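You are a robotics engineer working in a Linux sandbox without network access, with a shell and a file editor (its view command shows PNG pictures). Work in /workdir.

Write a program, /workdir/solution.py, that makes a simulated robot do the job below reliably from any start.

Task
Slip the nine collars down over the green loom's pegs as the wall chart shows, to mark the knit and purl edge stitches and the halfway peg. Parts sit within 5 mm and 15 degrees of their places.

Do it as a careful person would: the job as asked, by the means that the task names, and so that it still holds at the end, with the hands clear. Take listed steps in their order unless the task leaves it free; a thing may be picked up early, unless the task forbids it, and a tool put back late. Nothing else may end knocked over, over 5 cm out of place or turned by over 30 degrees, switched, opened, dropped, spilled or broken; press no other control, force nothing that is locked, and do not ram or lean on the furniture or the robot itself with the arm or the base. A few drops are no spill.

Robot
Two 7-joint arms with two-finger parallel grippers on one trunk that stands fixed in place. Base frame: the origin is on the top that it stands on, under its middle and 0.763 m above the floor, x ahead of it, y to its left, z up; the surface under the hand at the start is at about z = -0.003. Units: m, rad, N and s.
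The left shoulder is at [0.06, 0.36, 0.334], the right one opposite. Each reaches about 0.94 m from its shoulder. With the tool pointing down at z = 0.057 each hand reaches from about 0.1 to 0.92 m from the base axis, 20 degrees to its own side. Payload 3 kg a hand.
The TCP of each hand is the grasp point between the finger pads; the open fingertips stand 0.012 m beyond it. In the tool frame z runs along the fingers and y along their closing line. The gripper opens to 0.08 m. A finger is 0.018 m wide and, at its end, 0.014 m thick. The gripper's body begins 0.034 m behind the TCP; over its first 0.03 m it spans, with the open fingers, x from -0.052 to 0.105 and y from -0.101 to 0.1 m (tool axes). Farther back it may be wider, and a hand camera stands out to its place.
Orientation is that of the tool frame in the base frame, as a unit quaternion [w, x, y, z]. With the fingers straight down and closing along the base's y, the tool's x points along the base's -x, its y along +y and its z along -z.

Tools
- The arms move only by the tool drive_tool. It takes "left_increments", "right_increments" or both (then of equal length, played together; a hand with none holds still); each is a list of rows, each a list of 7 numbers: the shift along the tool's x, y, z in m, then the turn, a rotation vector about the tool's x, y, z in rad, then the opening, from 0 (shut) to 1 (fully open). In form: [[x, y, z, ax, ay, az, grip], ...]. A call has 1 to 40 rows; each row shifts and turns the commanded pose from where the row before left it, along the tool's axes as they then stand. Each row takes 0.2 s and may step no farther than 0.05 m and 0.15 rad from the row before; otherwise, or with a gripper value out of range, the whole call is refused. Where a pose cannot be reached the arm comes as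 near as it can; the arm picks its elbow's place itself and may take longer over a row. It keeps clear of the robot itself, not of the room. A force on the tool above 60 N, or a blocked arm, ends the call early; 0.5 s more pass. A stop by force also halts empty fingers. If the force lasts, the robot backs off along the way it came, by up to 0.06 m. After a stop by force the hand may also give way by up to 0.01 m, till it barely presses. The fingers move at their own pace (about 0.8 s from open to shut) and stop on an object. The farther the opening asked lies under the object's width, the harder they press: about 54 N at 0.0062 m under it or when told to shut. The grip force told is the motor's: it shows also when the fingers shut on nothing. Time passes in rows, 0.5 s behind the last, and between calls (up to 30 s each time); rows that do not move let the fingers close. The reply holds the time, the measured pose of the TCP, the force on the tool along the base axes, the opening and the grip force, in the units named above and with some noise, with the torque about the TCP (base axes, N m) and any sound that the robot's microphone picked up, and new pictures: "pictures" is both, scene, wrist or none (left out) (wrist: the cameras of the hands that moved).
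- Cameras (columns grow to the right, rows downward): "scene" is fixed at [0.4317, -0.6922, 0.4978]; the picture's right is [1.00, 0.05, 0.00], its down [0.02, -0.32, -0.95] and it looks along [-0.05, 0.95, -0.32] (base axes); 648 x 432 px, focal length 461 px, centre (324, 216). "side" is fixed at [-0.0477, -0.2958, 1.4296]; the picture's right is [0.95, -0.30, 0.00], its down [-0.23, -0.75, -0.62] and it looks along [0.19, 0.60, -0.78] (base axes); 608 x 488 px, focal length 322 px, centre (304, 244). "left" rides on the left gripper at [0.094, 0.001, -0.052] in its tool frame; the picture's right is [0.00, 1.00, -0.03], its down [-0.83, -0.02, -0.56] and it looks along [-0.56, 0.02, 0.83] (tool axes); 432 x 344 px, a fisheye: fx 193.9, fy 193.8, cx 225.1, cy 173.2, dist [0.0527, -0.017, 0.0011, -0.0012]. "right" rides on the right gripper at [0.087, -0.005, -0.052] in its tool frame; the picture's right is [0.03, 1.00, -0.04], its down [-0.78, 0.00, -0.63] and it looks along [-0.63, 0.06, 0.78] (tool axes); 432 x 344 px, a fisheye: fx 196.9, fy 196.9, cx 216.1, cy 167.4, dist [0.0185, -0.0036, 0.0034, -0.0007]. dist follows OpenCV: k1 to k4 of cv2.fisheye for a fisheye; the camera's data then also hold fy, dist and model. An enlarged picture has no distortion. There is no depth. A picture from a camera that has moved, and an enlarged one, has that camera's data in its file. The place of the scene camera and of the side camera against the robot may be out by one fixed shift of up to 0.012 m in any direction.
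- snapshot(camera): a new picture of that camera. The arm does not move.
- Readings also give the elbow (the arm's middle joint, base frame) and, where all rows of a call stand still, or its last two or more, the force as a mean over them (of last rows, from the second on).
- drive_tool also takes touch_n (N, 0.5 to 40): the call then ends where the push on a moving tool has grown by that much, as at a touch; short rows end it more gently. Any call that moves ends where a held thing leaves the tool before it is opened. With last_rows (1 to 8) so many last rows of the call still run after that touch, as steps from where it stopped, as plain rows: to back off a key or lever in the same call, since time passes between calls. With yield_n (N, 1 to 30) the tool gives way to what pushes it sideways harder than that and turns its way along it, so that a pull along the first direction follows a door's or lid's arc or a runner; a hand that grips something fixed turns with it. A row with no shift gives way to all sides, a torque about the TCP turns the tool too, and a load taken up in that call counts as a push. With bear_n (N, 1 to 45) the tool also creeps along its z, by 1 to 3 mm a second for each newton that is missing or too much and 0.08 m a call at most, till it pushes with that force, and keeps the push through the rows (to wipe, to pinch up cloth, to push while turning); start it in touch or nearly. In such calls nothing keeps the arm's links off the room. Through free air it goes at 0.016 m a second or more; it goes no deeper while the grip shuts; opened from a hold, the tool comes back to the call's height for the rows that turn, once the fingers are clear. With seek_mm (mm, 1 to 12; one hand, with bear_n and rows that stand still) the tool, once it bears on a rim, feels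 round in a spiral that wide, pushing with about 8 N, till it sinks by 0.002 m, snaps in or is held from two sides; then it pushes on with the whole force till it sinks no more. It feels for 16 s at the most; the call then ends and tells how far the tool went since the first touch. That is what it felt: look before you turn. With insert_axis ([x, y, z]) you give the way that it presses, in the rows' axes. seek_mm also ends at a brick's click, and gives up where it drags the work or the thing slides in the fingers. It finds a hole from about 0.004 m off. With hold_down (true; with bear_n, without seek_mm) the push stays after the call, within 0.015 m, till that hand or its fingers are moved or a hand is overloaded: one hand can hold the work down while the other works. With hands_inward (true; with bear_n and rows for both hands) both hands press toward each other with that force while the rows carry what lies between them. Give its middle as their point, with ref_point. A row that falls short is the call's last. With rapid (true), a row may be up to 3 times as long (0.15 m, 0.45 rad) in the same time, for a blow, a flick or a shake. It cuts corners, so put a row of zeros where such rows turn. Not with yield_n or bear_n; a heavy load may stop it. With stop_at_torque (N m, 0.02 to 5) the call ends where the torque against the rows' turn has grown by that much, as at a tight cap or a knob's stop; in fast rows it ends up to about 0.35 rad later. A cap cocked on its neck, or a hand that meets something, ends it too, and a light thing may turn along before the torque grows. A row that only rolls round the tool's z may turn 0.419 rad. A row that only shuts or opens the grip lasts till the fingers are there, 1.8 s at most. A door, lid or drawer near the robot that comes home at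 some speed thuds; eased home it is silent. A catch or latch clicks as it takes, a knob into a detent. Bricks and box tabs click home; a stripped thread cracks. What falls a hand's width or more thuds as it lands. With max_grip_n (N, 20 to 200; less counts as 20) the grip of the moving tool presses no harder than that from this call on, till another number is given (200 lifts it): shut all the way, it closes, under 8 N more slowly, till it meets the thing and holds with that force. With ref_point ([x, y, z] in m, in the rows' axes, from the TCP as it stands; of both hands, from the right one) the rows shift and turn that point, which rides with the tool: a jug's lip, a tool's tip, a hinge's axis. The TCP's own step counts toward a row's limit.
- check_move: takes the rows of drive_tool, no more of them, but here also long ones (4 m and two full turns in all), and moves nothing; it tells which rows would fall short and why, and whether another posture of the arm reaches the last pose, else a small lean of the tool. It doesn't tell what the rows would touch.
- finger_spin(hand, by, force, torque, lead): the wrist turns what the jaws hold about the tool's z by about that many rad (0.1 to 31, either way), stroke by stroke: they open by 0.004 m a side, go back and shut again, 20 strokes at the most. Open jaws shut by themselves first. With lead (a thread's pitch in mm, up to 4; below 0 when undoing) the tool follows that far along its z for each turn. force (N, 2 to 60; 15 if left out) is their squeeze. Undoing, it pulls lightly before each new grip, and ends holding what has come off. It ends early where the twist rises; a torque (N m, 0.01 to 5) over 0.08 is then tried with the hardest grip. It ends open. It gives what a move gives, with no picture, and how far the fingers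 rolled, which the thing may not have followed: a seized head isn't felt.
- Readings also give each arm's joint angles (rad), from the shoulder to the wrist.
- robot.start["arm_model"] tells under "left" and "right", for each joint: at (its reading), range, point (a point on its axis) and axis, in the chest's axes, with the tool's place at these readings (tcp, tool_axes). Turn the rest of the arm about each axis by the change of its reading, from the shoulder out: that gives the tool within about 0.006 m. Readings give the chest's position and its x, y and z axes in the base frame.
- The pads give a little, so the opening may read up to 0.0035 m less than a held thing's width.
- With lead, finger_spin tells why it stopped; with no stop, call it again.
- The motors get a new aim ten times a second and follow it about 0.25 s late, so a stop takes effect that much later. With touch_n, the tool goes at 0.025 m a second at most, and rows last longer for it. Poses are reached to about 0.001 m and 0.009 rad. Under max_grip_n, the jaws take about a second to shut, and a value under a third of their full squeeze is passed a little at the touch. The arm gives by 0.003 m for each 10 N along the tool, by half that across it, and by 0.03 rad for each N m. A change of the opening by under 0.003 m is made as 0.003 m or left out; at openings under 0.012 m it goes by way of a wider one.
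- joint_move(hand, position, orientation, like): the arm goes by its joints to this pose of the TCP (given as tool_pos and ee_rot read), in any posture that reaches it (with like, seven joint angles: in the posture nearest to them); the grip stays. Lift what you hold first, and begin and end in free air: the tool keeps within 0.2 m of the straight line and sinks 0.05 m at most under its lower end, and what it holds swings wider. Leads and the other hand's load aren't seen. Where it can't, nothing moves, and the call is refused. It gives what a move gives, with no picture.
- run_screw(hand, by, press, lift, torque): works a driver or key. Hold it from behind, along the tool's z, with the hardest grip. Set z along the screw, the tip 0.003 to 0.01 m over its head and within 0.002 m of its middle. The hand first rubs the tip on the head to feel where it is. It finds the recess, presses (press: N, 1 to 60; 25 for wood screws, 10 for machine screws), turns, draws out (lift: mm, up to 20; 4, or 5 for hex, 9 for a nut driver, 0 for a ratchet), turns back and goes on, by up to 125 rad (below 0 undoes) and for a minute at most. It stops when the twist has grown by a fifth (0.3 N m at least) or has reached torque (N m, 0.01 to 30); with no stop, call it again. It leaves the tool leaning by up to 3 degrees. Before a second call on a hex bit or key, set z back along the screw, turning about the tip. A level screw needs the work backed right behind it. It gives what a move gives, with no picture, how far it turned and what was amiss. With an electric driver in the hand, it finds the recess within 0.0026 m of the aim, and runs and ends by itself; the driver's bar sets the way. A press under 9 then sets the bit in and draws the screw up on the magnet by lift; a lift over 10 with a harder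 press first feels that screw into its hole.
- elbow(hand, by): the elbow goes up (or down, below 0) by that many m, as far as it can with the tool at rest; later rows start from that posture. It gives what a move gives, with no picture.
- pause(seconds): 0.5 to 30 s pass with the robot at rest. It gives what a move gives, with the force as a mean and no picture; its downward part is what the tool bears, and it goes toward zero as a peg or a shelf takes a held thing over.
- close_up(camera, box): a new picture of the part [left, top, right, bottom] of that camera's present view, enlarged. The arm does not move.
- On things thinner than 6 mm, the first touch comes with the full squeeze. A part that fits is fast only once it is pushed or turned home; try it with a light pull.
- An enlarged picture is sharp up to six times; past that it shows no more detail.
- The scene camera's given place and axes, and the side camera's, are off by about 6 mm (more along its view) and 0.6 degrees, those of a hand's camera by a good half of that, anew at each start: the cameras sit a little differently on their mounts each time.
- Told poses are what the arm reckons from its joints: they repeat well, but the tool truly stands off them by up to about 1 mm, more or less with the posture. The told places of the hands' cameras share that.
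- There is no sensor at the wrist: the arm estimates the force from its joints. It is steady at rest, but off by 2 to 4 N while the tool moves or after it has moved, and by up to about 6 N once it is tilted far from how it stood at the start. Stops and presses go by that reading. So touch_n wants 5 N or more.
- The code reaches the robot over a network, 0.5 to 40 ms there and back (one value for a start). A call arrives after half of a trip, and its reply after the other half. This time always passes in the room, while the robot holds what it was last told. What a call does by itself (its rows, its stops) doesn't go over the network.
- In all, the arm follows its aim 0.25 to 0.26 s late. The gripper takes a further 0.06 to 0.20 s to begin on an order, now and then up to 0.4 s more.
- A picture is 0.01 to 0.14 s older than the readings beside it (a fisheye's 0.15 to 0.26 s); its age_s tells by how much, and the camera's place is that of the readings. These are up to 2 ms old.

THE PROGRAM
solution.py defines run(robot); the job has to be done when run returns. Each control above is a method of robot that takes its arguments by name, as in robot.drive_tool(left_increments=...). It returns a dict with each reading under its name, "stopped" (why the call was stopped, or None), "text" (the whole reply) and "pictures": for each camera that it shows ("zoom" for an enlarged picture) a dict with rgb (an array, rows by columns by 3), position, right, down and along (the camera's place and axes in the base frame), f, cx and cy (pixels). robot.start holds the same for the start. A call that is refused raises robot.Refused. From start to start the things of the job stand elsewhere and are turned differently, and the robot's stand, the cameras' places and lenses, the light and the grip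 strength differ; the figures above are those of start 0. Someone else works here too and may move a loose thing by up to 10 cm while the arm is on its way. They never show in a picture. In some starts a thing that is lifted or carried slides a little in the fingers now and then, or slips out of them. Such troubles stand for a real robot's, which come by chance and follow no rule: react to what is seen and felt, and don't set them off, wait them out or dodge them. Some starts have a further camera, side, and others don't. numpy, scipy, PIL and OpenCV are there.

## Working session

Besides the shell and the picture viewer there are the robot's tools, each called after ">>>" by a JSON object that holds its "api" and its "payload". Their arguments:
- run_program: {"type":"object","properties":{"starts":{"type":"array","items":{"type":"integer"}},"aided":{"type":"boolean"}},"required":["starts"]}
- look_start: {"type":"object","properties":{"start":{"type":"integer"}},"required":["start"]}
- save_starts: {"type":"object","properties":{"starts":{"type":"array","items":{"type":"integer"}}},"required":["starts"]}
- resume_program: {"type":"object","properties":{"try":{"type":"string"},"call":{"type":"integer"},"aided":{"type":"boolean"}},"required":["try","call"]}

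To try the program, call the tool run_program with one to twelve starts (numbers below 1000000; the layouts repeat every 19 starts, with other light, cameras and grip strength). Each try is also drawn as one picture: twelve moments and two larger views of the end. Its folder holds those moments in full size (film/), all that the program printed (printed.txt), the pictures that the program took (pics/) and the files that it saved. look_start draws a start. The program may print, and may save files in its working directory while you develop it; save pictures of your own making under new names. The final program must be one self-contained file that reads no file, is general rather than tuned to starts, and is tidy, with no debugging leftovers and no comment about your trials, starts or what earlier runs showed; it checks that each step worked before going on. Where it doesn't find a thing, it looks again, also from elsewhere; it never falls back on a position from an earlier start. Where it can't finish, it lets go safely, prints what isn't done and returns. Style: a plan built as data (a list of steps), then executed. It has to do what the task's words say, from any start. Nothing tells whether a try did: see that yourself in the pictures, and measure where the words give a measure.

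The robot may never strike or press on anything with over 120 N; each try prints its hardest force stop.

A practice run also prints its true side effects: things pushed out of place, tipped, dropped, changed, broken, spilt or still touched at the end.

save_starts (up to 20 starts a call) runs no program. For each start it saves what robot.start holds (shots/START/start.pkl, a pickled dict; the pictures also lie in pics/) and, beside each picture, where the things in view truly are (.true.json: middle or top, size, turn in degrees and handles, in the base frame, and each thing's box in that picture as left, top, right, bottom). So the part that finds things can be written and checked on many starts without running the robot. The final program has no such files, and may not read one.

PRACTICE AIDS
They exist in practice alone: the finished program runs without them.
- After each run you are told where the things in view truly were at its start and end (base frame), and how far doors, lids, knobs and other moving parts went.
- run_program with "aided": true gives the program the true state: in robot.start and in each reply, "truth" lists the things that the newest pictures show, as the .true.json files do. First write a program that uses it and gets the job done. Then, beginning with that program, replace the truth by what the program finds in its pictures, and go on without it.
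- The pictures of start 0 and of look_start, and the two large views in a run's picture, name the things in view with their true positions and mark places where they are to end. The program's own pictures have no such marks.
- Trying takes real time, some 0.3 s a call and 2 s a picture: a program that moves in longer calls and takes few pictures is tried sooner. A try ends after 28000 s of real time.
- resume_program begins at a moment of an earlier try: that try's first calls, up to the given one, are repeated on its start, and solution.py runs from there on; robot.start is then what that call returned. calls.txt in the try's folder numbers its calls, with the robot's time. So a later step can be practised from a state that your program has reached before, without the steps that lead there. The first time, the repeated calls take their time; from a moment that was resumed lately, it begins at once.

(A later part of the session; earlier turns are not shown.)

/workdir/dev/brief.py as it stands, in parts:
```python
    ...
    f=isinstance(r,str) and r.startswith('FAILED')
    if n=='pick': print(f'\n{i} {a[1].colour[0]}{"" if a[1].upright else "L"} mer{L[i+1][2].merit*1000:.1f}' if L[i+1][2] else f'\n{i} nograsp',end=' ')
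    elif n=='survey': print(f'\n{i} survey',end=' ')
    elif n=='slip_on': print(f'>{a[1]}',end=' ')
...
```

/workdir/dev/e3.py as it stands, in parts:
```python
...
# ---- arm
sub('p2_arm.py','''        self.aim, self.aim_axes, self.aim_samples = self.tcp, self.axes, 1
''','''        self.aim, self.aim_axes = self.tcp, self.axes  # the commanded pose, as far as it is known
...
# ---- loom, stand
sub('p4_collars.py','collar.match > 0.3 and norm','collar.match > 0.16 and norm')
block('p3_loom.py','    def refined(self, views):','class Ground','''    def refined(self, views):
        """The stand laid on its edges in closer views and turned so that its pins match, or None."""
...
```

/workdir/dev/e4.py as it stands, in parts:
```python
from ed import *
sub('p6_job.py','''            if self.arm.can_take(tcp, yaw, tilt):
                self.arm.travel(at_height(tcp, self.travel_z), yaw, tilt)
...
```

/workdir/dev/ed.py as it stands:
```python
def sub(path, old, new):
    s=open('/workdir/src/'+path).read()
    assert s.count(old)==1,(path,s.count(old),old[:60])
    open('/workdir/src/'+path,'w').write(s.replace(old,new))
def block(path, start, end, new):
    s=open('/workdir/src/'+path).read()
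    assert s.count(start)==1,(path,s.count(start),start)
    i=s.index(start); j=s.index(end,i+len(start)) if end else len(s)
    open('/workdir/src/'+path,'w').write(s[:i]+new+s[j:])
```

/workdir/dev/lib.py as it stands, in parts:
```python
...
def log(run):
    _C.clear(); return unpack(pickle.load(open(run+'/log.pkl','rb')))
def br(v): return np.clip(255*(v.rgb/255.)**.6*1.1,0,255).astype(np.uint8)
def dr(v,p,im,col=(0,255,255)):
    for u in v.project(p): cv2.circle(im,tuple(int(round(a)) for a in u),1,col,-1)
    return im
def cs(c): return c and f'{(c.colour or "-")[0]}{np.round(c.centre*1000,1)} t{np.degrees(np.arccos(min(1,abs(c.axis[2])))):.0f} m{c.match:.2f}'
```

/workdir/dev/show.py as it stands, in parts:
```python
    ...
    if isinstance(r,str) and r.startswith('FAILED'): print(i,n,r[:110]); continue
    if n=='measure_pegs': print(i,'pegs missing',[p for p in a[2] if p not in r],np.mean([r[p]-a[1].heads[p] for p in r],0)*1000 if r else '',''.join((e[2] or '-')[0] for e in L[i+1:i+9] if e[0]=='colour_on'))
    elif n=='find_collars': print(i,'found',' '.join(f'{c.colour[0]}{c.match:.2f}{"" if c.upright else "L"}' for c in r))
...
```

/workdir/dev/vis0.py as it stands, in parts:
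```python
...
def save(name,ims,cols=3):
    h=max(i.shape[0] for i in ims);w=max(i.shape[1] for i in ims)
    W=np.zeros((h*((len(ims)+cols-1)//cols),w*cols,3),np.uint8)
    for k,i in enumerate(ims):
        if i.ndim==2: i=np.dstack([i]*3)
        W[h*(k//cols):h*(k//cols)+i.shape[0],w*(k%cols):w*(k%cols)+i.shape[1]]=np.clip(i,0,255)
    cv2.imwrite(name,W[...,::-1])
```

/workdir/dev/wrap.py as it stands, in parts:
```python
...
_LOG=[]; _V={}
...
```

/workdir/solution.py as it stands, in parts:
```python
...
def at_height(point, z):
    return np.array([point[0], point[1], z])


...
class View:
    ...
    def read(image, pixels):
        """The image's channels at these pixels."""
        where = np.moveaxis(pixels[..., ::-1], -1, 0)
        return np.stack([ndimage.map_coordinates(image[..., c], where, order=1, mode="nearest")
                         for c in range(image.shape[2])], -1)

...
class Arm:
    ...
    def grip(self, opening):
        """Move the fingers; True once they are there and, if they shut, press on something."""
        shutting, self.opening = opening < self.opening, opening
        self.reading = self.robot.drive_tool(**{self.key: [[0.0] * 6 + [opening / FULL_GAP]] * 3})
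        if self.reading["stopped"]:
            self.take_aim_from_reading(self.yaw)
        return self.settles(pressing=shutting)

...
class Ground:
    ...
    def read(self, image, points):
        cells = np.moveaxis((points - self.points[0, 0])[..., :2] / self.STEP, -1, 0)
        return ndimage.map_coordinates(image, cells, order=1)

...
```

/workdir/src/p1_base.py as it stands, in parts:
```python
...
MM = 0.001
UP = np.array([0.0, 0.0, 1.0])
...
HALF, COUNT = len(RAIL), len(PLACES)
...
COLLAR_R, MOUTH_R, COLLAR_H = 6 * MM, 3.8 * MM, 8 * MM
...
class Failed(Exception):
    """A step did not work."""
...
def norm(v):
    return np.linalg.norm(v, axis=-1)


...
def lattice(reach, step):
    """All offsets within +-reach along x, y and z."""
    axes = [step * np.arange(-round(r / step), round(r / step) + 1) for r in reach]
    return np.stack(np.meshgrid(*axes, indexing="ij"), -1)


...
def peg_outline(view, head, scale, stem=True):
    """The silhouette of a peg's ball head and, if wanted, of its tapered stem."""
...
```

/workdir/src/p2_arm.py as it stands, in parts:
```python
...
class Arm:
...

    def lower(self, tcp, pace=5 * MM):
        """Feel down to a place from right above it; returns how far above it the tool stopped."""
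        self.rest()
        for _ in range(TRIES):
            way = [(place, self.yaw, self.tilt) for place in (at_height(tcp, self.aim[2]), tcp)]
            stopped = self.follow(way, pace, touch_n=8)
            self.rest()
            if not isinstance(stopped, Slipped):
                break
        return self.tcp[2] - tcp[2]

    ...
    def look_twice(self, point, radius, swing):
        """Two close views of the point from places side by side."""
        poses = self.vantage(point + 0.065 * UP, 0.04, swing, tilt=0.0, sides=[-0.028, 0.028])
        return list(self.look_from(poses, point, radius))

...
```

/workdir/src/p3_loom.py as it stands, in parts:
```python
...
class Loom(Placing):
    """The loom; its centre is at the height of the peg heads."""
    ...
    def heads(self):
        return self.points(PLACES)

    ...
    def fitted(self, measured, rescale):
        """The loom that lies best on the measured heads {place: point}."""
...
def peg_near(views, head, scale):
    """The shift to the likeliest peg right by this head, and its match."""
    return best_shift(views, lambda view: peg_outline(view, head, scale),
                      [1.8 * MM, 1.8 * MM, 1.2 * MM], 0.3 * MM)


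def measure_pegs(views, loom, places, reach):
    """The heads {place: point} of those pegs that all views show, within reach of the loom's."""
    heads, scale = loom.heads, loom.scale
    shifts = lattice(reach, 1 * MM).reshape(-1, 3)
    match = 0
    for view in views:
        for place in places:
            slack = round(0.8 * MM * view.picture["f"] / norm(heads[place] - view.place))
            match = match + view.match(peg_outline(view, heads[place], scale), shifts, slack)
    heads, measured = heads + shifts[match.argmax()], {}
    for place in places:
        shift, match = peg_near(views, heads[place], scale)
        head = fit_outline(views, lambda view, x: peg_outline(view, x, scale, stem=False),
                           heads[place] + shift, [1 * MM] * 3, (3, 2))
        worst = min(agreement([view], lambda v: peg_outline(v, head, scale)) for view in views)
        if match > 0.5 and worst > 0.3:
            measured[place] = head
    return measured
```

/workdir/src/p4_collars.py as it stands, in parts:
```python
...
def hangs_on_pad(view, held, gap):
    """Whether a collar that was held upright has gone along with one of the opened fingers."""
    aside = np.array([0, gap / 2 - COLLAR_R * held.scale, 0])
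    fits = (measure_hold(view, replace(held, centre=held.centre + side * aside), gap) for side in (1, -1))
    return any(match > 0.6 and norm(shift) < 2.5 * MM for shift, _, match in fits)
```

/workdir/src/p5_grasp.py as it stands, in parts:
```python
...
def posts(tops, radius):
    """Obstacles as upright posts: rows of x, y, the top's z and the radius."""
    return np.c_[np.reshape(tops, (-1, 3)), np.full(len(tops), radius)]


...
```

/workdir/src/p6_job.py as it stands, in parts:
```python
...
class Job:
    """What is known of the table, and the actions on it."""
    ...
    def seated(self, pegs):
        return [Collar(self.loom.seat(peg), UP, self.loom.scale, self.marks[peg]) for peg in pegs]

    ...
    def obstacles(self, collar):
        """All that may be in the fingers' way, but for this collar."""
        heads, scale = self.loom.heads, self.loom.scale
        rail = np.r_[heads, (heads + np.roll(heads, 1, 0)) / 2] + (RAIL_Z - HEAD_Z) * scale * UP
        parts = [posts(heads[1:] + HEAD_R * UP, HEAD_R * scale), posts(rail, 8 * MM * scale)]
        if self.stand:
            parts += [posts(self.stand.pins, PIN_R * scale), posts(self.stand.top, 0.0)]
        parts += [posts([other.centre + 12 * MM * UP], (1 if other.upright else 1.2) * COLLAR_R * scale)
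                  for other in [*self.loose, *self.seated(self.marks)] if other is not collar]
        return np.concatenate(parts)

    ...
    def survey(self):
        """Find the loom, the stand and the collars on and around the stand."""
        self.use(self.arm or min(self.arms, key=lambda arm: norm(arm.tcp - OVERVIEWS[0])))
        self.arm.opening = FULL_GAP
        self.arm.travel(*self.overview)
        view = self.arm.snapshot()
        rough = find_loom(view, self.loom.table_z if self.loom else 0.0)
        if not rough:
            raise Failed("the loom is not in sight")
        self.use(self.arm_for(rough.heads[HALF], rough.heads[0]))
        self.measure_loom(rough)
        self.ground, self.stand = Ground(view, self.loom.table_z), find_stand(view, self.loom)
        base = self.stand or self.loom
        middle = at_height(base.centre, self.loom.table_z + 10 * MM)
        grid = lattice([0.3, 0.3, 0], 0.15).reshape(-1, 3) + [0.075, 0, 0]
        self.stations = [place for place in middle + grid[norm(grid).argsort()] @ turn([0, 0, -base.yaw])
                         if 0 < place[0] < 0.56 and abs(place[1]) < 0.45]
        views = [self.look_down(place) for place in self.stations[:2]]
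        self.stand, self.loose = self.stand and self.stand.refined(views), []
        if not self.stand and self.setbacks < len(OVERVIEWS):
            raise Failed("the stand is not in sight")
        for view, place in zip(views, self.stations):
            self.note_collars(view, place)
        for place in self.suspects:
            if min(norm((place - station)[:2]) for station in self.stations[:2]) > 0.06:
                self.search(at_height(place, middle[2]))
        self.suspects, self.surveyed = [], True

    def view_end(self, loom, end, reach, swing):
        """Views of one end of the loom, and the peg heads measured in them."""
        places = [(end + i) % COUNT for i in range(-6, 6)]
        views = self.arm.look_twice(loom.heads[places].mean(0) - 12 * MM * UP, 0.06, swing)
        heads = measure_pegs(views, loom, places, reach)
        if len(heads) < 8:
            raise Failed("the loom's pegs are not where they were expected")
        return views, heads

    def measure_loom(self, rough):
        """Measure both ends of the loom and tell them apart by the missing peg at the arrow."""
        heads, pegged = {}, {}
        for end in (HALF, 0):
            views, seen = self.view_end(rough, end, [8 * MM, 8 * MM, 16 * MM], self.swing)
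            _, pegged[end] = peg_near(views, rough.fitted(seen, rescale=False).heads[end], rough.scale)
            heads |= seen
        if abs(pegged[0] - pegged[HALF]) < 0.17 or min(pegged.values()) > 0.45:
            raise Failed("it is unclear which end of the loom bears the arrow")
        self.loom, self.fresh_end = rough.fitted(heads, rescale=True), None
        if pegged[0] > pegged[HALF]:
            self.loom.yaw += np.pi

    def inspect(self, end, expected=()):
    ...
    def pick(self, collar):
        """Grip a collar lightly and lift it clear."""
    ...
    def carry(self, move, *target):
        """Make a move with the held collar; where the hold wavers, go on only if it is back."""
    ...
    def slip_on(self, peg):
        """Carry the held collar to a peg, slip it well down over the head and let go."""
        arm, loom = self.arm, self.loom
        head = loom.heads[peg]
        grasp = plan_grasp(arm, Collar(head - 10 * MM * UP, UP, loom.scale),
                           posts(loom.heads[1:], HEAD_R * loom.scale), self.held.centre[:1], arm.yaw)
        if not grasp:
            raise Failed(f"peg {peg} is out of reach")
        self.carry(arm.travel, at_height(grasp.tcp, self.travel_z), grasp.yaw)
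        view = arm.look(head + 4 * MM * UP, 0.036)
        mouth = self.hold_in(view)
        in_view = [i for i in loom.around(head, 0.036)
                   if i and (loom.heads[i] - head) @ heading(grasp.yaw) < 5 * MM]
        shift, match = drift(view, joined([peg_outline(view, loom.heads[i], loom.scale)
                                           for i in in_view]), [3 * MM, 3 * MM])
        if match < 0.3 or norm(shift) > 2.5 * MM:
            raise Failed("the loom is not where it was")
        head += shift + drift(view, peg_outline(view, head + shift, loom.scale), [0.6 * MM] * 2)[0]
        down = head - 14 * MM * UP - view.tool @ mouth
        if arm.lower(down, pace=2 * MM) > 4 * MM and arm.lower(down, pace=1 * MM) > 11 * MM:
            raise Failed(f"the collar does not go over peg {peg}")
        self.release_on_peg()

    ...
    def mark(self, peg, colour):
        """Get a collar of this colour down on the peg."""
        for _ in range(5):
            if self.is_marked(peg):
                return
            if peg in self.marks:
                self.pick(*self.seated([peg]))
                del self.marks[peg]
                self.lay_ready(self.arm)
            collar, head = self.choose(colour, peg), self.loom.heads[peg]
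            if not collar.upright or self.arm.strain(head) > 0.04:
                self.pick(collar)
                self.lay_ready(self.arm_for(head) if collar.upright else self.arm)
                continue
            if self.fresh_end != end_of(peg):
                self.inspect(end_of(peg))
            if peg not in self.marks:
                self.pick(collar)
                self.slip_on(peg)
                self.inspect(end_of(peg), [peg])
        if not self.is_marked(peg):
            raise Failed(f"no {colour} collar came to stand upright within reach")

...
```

```bash
cd /workdir && python3 - <<'E'
import sys; sys.path.insert(0,'dev')
from lib import *
ims=[]
L=log('runs/032_start27')
for i,(n,a,r,x) in enumerate(L):
    if n=='stop': print(i,r[:250],[l for l in a[3].split('\n') if a[0]+'_ft' in l or a[0]+'_gri' in l or a[0]+'_fing' in l])
for run in ('runs/032_start54','runs/030_start15'):
  for i,(n,a,r,x) in enumerate(log(run)):
    if n=='hangs_on_pad' and r: ims.append(br(a[0]))
L=log('runs/032_start24'); e=[e for e in L[:233] if e[0]=='measure_collar'][-1]; ims.append(br(e[1][0][0])); print(L[234][2]); 
L=log('runs/032_start47')
for i,(n,a,r,x) in enumerate(L[:14]):
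    if n=='measure_pegs':
        end=a[2][6]; f=a[1].fitted(r,False); print(i,end,len(r),peg_near(a[0],f.heads[end],f.scale))
        if i<5 : ims+=[dr(v,f.heads[[end]],br(v),(255,0,0)) for v in a[0]][:2 if end else 1]
save('v/a.png',[cv2.resize(i[40:-40,40:-40],(352,352)) for i in ims],3)
E
python3 dev/brief.py runs/032_start24 runs/032_start27 | tail -16
```

```text
102 stopped in row 12 (left hand): the force on the tool changed by as much as was asked; the commanded pose now lies on the row's line, as far along as the tool got ['left_ft_force: [0.5, -2.0, 2.8]', 'left_finger_gap: 0.01', 'left_gripper_force: 34.9']
211 stopped in row 10 (left hand): the force on the tool passed its limit at 60 N (the readings are from after the stop); the commanded pose is now the measured one ['left_ft_force: [0.5, 0.8, 1.0]', 'left_finger_gap: 0.0174', 'left_gripper_force: 0.0']
242 stopped in row 1 (left hand): the held thing left the tool; the commanded pose is now the measured one ['left_ft_force: [-0.4, -1.0, -0.3]', 'left_finger_gap: 0.0102', 'left_gripper_force: 2.8']
277 stopped in row 10 (left hand): the held thing left the tool; the commanded pose is now the measured one ['left_ft_force: [-0.8, -0.1, 3.9]', 'left_finger_gap: 0.0103', 'left_gripper_force: 2.8']
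Grasp(tcp=array([ 0.23, -0.14,  0.02]), yaw=np.float64(-1.6992093571878804), width=0.011373408983515724, merit=np.float64(-0.0034124290803910257))
3 69 9 (array([-0., -0.,  0.]), 0.23780690133571625)
4 0 11 (array([0., 0., 0.]), 0.15932056307792664)
7 69 9 (array([-0., -0.,  0.]), 0.1545829325914383)
8 0 11 (array([-0., -0.,  0.]), 0.09142880886793137)
11 69 12 (array([ 0., -0.,  0.]), 0.7108466625213623)
12 0 11 (array([ 0.,  0., -0.]), 0.26681649684906006)
202 p mer2.9 lo0.4,1 g9.8:9.8/3 mh-.1,.0,.99 >136 mh-.1,.0,.98 dr0.6 lo0.2,1/7N  3:0.4 5:0.5 (none228) 
233 w mer-3.4 [F] lo0.5,8 STOP  the force on the tool c 
237 survey (none249) 
265 w mer2.4 lo0.5,0 g9.8:9.9/4 mh.5,.0,.96 >137 mh.5,.1,.91 dr0.5 lo0.6,-1/9N  4:0.5 5:0.4 
293 o mer2.6 lo0.2,0 g9.8:10.0/2 mh-.4,.1,.93 >69 mh-.6,.0,.93 dr0.4 lo0.3,1/3N  1:0.4 loom1.5 loom1.3 
== runs/032_start27 (194, 16)
0 survey 
23 p mer3.8 lo0.7,1 g10.2:10.3/2 mh-.6,.0,.91 >1 mh-.6,.0,.93 dr0.2 lo0.3,-0/4N  4:0.4 
64 w mer4.0 lo0.5,-0 g10.2:10.3/2 mh-.0,.0,.96 >2 mh-.0,.1,.88 dr0.3 lo0.3,1/6N  3:0.4 
92 p mer2.5 lo0.9,-0 g10.2:10.6/1 mh-.4,.0,.98 >3 mh-.5,.0,.92 dr0.6 lo0.1,10/36N STOP  the force on the tool c lo0.3,0/37N  4:0.4 loom3.0 
125 w mer3.9 lo0.2,1 g10.2:10.3/2 mh-.0,.0,.98 >4 mh-.1,.0,.84 dr0.0 lo0.3,-0/4N   
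152 p mer2.7 lo0.5,0 g10.2:10.3/2 mh.3,.0,.95 >134 mh.0,.1,.93 dr0.2 lo0.2,-1/7N  3:0.4 
182 w mer3.2 lo0.3,0 g10.2:10.2/3 mh.5,.0,.84 >135 mh.2,.0,.86 dr0.4 lo0.5,-0/7N  2:0.4 
208 p mer1.9 lo0.4,0 STOP  the force on the tool p g10.2:10.2/2 mh-1.2,.0,.98 >136 mh-1.3,.1,.77 dr0.8 lo0.5,1/8N  4:0.4 
238 w mer2.7 lo0.2,-0 g10.2:10.2/3 STOP  the held thing left the mh-.3,.0,.90 >137 mh-.3,.0,.90 dr0.6 lo0.3,-0/3N  5:0.5 
267 o mer4.0 lo0.2,1 g10.2:10.3/3 mh-.6,.0,.88 >69 mh-.4,.1,.86 dr1.3 lo0.3,-0/8N STOP  the held thing left the  2:0.4 loom1.4 
```

View /workdir/v/a.png

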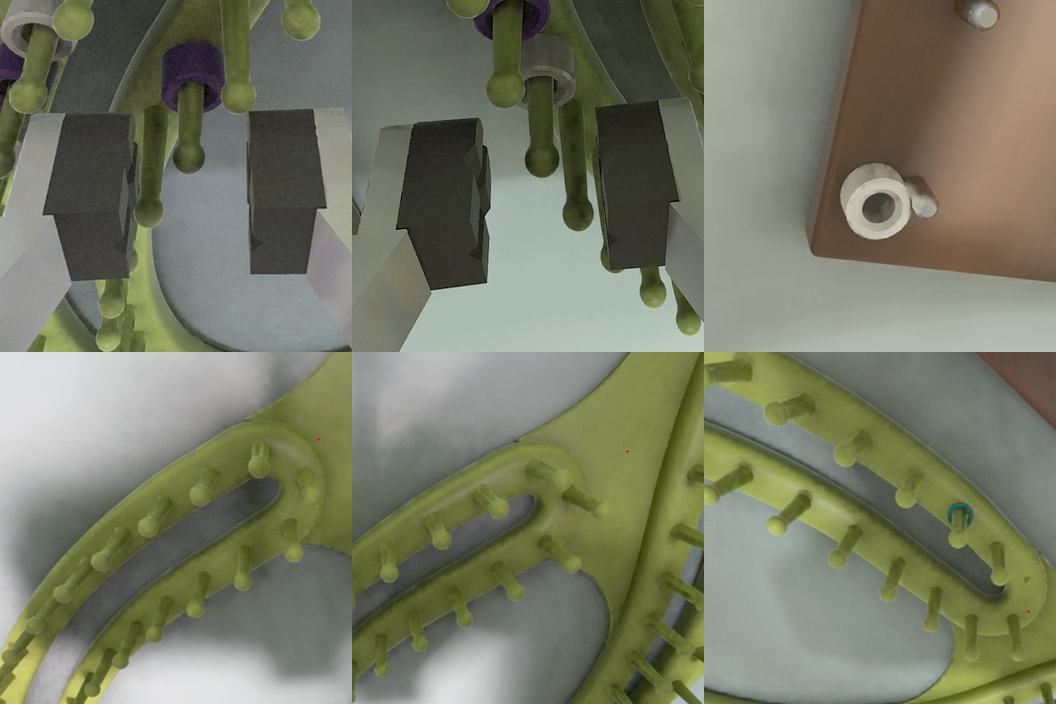

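```bash
cd /workdir && cat > dev/s8.py <<'E'
from lib import *
for run in sys.argv[1:]:
  if not glob.glob(run+'/log.pkl'): continue
  L=log(run); P=[e for e in L if e[0]=='measure_pegs']
  fin=next(e[1][1] for e in P if e[1][3][2]<4*MM); ro=P[0][1][1]
  hs={**P[0][2],**P[1][2]}; f=ro.fitted(hs,True); res=np.sqrt(np.mean([norm((f.heads[p]-h)[:2])**2 for p,h in hs.items()]))
  flip=abs(np.sin((fin.yaw-ro.yaw)/2))>.5
  d=[(fin.heads[(e+69*flip)%138]-ro.heads[e])*1000 for e in (67,136)]
  print(run[-7:],np.round(d[0]),np.round(d[1]),'sc %.3f %.3f res %.2f'%(ro.scale,fin.scale,res*1000),'F'*int(flip),[round(peg_near(e[1][0],ro.fitted(e[2],False).heads[e[1][2][5]],ro.scale)[1],2) for e in P[:2]],min(len(e[2]) for e in P))
E
python3 dev/s8.py runs/028* runs/03[012]*; python3 - <<'E'
import sys; sys.path.insert(0,'dev')
from lib import *
L=log('runs/032_start24')
for i,(n,a,r,x) in enumerate(L[:234]):
    if n=='find_collars': print([cs(c) for c in r if norm(c.centre[:2]-[.226,-.142])<.03])
    if n=='measure_collar' and i>220: print(i,a[1]*1000,cs(r))
E
```

```text
_start0 [ 0.  3. -3.] [-0.  1. -3.] sc 0.924 0.946 res 0.50  [0.71, 0.71] 10
_start1 [ 4.  1. -4.] [ 2. -1. -4.] sc 0.947 0.976 res 0.44  [0.58, 0.63] 10
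_start7 [ 1.  3. -2.] [-0.  1. -2.] sc 0.931 0.954 res 0.62  [0.69, 0.56] 7
_start9 [ 3.  6. -8.] [ 1.  2. -8.] sc 1.024 1.066 res 0.59  [0.56, 0.79] 9
start11 [ 2.  2. -5.] [ 0. -1. -5.] sc 0.990 1.020 res 0.59  [0.6, 0.74] 10
start15 [ 3. -0. -2.] [ 2. -3. -2.] sc 0.984 1.009 res 0.51  [0.82, 0.74] 10
start16 [ 3. -2. -4.] [ 1. -4. -4.] sc 0.909 0.930 res 0.47  [0.78, 0.67] 11
start17 [ 1. -0. -8.] [-1. -5. -8.] sc 1.016 1.059 res 0.76  [0.61, 0.56] 8
start18 [ 1.  1. -1.] [-0. -2. -1.] sc 0.923 0.945 res 0.60  [0.62, 0.68] 11
start21 [ 1.  2. -3.] [-0. -2. -3.] sc 1.001 1.032 res 0.52  [0.66, 0.63] 10
start23 [ 0.  1. -6.] [-1. -2. -6.] sc 1.009 1.041 res 0.58  [0.69, 0.64] 9
start25 [-0.  4. -3.] [-1.  1. -3.] sc 0.904 0.927 res 0.63  [0.62, 0.73] 8
start29 [ 2. -1. -5.] [ 1. -5. -5.] sc 1.035 1.071 res 0.68  [0.78, 0.67] 10
start31 [ 0.  1. -2.] [-1. -1. -2.] sc 0.966 0.989 res 0.47  [0.72, 0.61] 10
start33 [ 1.  2. -2.] [-0.  1. -2.] sc 0.906 0.922 res 0.69  [0.62, 0.53] 10
start45 [ 1.  2. -3.] [-1. -1. -3.] sc 0.930 0.955 res 0.56  [0.62, 0.57] 9
start22 [ 4.  1. -3.] [ 2. -2. -3.] sc 0.923 0.946 res 0.53  [0.68, 0.65] 11
start24 [ 3. -0. -1.] [ 2. -2. -1.] sc 0.930 0.948 res 0.51  [0.67, 0.58] 9
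start27 [  3.   2. -10.] [  1.  -2. -10.] sc 0.940 0.978 res 0.49  [0.79, 0.59] 10
start32 [ 4. -3. -6.] [ 1. -6. -6.] sc 0.967 1.001 res 0.74  [0.65, 0.66] 10
start38 [ 2.  4. -4.] [ 1.  1. -4.] sc 0.921 0.948 res 0.45  [0.69, 0.74] 10
start39 [ 5. -0. -5.] [ 2. -3. -5.] sc 0.948 0.977 res 0.65  [0.7, 0.68] 10
start42 [ 1.  1. -5.] [-1. -3. -5.] sc 1.008 1.042 res 0.60  [0.7, 0.59] 10
start47 [ 0. 10. -8.] [-1.  5. -8.] sc 1.020 1.062 res 2.43  [0.03, 0.8] 9
start50 [ 0.  0. -1.] [-1. -2. -1.] sc 0.967 0.989 res 0.57  [0.62, 0.59] 9
start54 [ 4. -2. -4.] [ 2. -4. -4.] sc 0.904 0.930 res 0.47  [0.75, 0.69] 10
[]
['w[ 225.  -140.8    8.5] t2 m0.91', 'w[ 226.1 -151.6    8.5] t81 m0.42']
228 [ 211.4  -229.73    4.39] None
231 [ 225.87 -141.02   14.1 ] w[ 227.  -141.2   14.6] t1 m0.70
```

```bash
cd /workdir && python3 - <<'E'
import sys; sys.path.insert(0,'dev')
from ed import *
block('p3_loom.py','def measure_pegs(','    heads, measured = heads + shifts','''def places_at(end):
    """The places on both sides of the tip peg that comes before this end place."""
    return [(end + i) % COUNT for i in range(-6, 6)]


def measure_pegs(views, loom, end, reach):
    """The heads {place: point} that all views show at one end, within reach of the loom's.

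    The rails' pegs look alike when counted one off; the tip peg settles which is which.
    """
    heads, scale, places = loom.heads, loom.scale, places_at(end)
    shifts = lattice(reach, 1 * MM).reshape(-1, 3)
    weights, match = {end: 0, (end - 1) % COUNT: 3}, 0
    for view, place in product(views, places):
        slack = round(0.8 * MM * view.picture["f"] / norm(heads[place] - view.place))
        outline = peg_outline(view, heads[place], scale)
        match = match + weights.get(place, 1) * view.match(outline, shifts, slack)
''')
sub('p3_loom.py','''            measured[place] = head
    return measured
''','''            measured[place] = head
    return measured if peg_near(views, heads[end - 1], scale)[1] > 0.35 else {}
''')
sub('p6_job.py','''        places = [(end + i) % COUNT for i in range(-6, 6)]
        views = self.arm.look_twice(loom.heads[places].mean(0) - 12 * MM * UP, 0.06, swing)
        heads = measure_pegs(views, loom, places, reach)
        if len(heads) < 8:''','''        views = self.arm.look_twice(loom.heads[places_at(end)].mean(0) - 12 * MM * UP, 0.06, swing)
        heads = measure_pegs(views, loom, end, reach)
        if len(heads) < 7:''')
sub('p6_job.py','[8 * MM, 8 * MM, 16 * MM]','[14 * MM] * 3')
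sub('p6_job.py','''        self.loom, self.fresh_end = rough.fitted(heads, rescale=True), None
        if pegged[0] > pegged[HALF]:
            self.loom.yaw += np.pi
''','''        loom = rough.fitted(heads, rescale=True)
        if np.mean([norm((loom.heads[place] - head)[:2]) for place, head in heads.items()]) > 1.2 * MM:
            raise Failed("the loom's two ends do not fit together")
        loom.yaw += np.pi * (pegged[0] > pegged[HALF])
        self.loom, self.fresh_end = loom, None
''')
sub('p6_job.py','self.loom.table_z if self.loom else 0.0)','self.loom.table_z if self.loom else -3 * MM)')
sub('p6_job.py','''        parts += [posts([other.centre + 12 * MM * UP], (1 if other.upright else 1.2) * COLLAR_R * scale)
                  for other in [*self.loose, *self.seated(self.marks)] if other is not collar]
''','''        others = [other for other in self.loose if other is not collar and other.match > 0.5]
        for other in others + self.seated(self.marks):
            radius = (1 if other.upright else 1.2) * COLLAR_R * scale
            parts.append(posts([other.centre + 12 * MM * UP], radius))
''')
sub('p4_collars.py','any(match > 0.6 and','any(match > 0.72 and')
sub('p2_arm.py','def lower(self, tcp, pace=5 * MM)','def lower(self, tcp, pace=2 * MM)')
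sub('p6_job.py','arm.lower(down, pace=2 * MM) > 4','arm.lower(down) > 4')
E
python3 - <<'E'
import sys; sys.path.insert(0,'/workdir/dev')
from lib import *
rng=np.random.default_rng(0); bad=0; n=0; t=time.time(); ch=0
for run in sorted(glob.glob('/workdir/runs/028*')+glob.glob('/workdir/runs/03[012]*')):
  if not glob.glob(run+'/log.pkl'): continue
  L=log(run); P=[e for e in L if e[0]=='measure_pegs']
  fin=next(e[1][1] for e in P if e[1][3][2]<4*MM)
  for e in P[:2]:
    vs,ro,pl,_=e[1]
    for k in range(4):
        lo=ro if k==0 else Loom(fin.centre+rng.uniform(-1,1,3)*11*MM,fin.yaw+rng.normal()*.01,fin.scale*(.975+rng.normal()*.015))
        h=measure_pegs(vs,lo,pl[6],[14*MM]*3); n+=1
        err=max([norm(fin.heads[p]-x) for p,x in h.items()],default=-1)
        if len(h)<7 or err>4*MM: print(run[-7:],pl[6],k,len(h),round(err*1000,1))
  for e in P[2:]:
    vs,lo,pl,re=e[1]; h=measure_pegs(vs,lo,pl[6],re)
    if len(h)<len(e[2])-1: print('insp',run[-7:],len(h),len(e[2]))
print(n,time.time()-t)
E
```

```text
_start9 0 3 10 4.2
start17 69 3 6 2.6
start31 0 3 6 1.5
insp start47 0 9
208 94.93548274040222
```

```bash
cd /workdir && python3 - <<'E'
import sys; sys.path.insert(0,'dev')
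from ed import *
block('p6_job.py','    def view_end(','    def measure_loom(','''    def view_end(self, loom, end, reach, swing):
        """Views of one end of the loom, and the peg heads measured in them."""
        middle = loom.heads[places_at(end)].mean(0) - 12 * MM * UP
        for extra in (0.0, 0.35):
            views = self.arm.look_twice(middle, 0.06, swing + extra)
            heads = measure_pegs(views, loom, end, reach)
            if len(heads) >= 7:
                return views, heads
        raise Failed("the loom's pegs are not where they were expected")

''')
sub('p6_job.py','''                self.pick(*self.seated([peg]))
                del self.marks[peg]
''','''                wrong, = self.seated([peg])
                del self.marks[peg]
                self.pick(wrong)
''')
s=open('dev/show.py').read().replace("[p for p in a[2] if p not in r]","[p for p in places_at(a[2]) if p not in r]"); open('dev/show.py','w').write(s)
open('dev/drop.py','w').write('''

PATIENCE=14
_so=Job.slip_on; _rng=None; _n=0
def _s(self,peg):
    global _rng,_n
    _rng=_rng or np.random.default_rng(int(self.loom.centre[0]*1e7))
    if _rng.random()<.4 and _n<4:
        _n+=1; a=self.arm; f=_rng.uniform(.4,1.05)
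        p=a.aim+f*(at_height(self.loom.heads[peg],a.aim[2])-a.aim)
        self.carry(a.travel,p,a.yaw); o=a.opening; a.grip(o+.008); a.opening=o
        _LOG.append(['DROP',[p],None,None]); print('drop at',p.round(3))
    _so(self,peg)
Job.slip_on=_s
''')
s=open('dev/brief.py').read().replace("    elif n=='survey':","    elif n=='DROP': print('DROP',a[0][:2]*1000,end=' ')\n    elif n=='survey':").replace("mer{L[i+1][2].merit*1000:.1f}'","({a[1].centre[0]*1000:.0f},{a[1].centre[1]*1000:.0f},{a[1].centre[2]*1000:.0f}) mer{L[i+1][2].merit*1000:.1f}'"); open('dev/brief.py','w').write(s)
E
cat src/p*.py dev/wrap.py dev/drop.py > solution.py; python3 -c "import ast;ast.parse(open('solution.py').read())"
```

```text
(no output)
```

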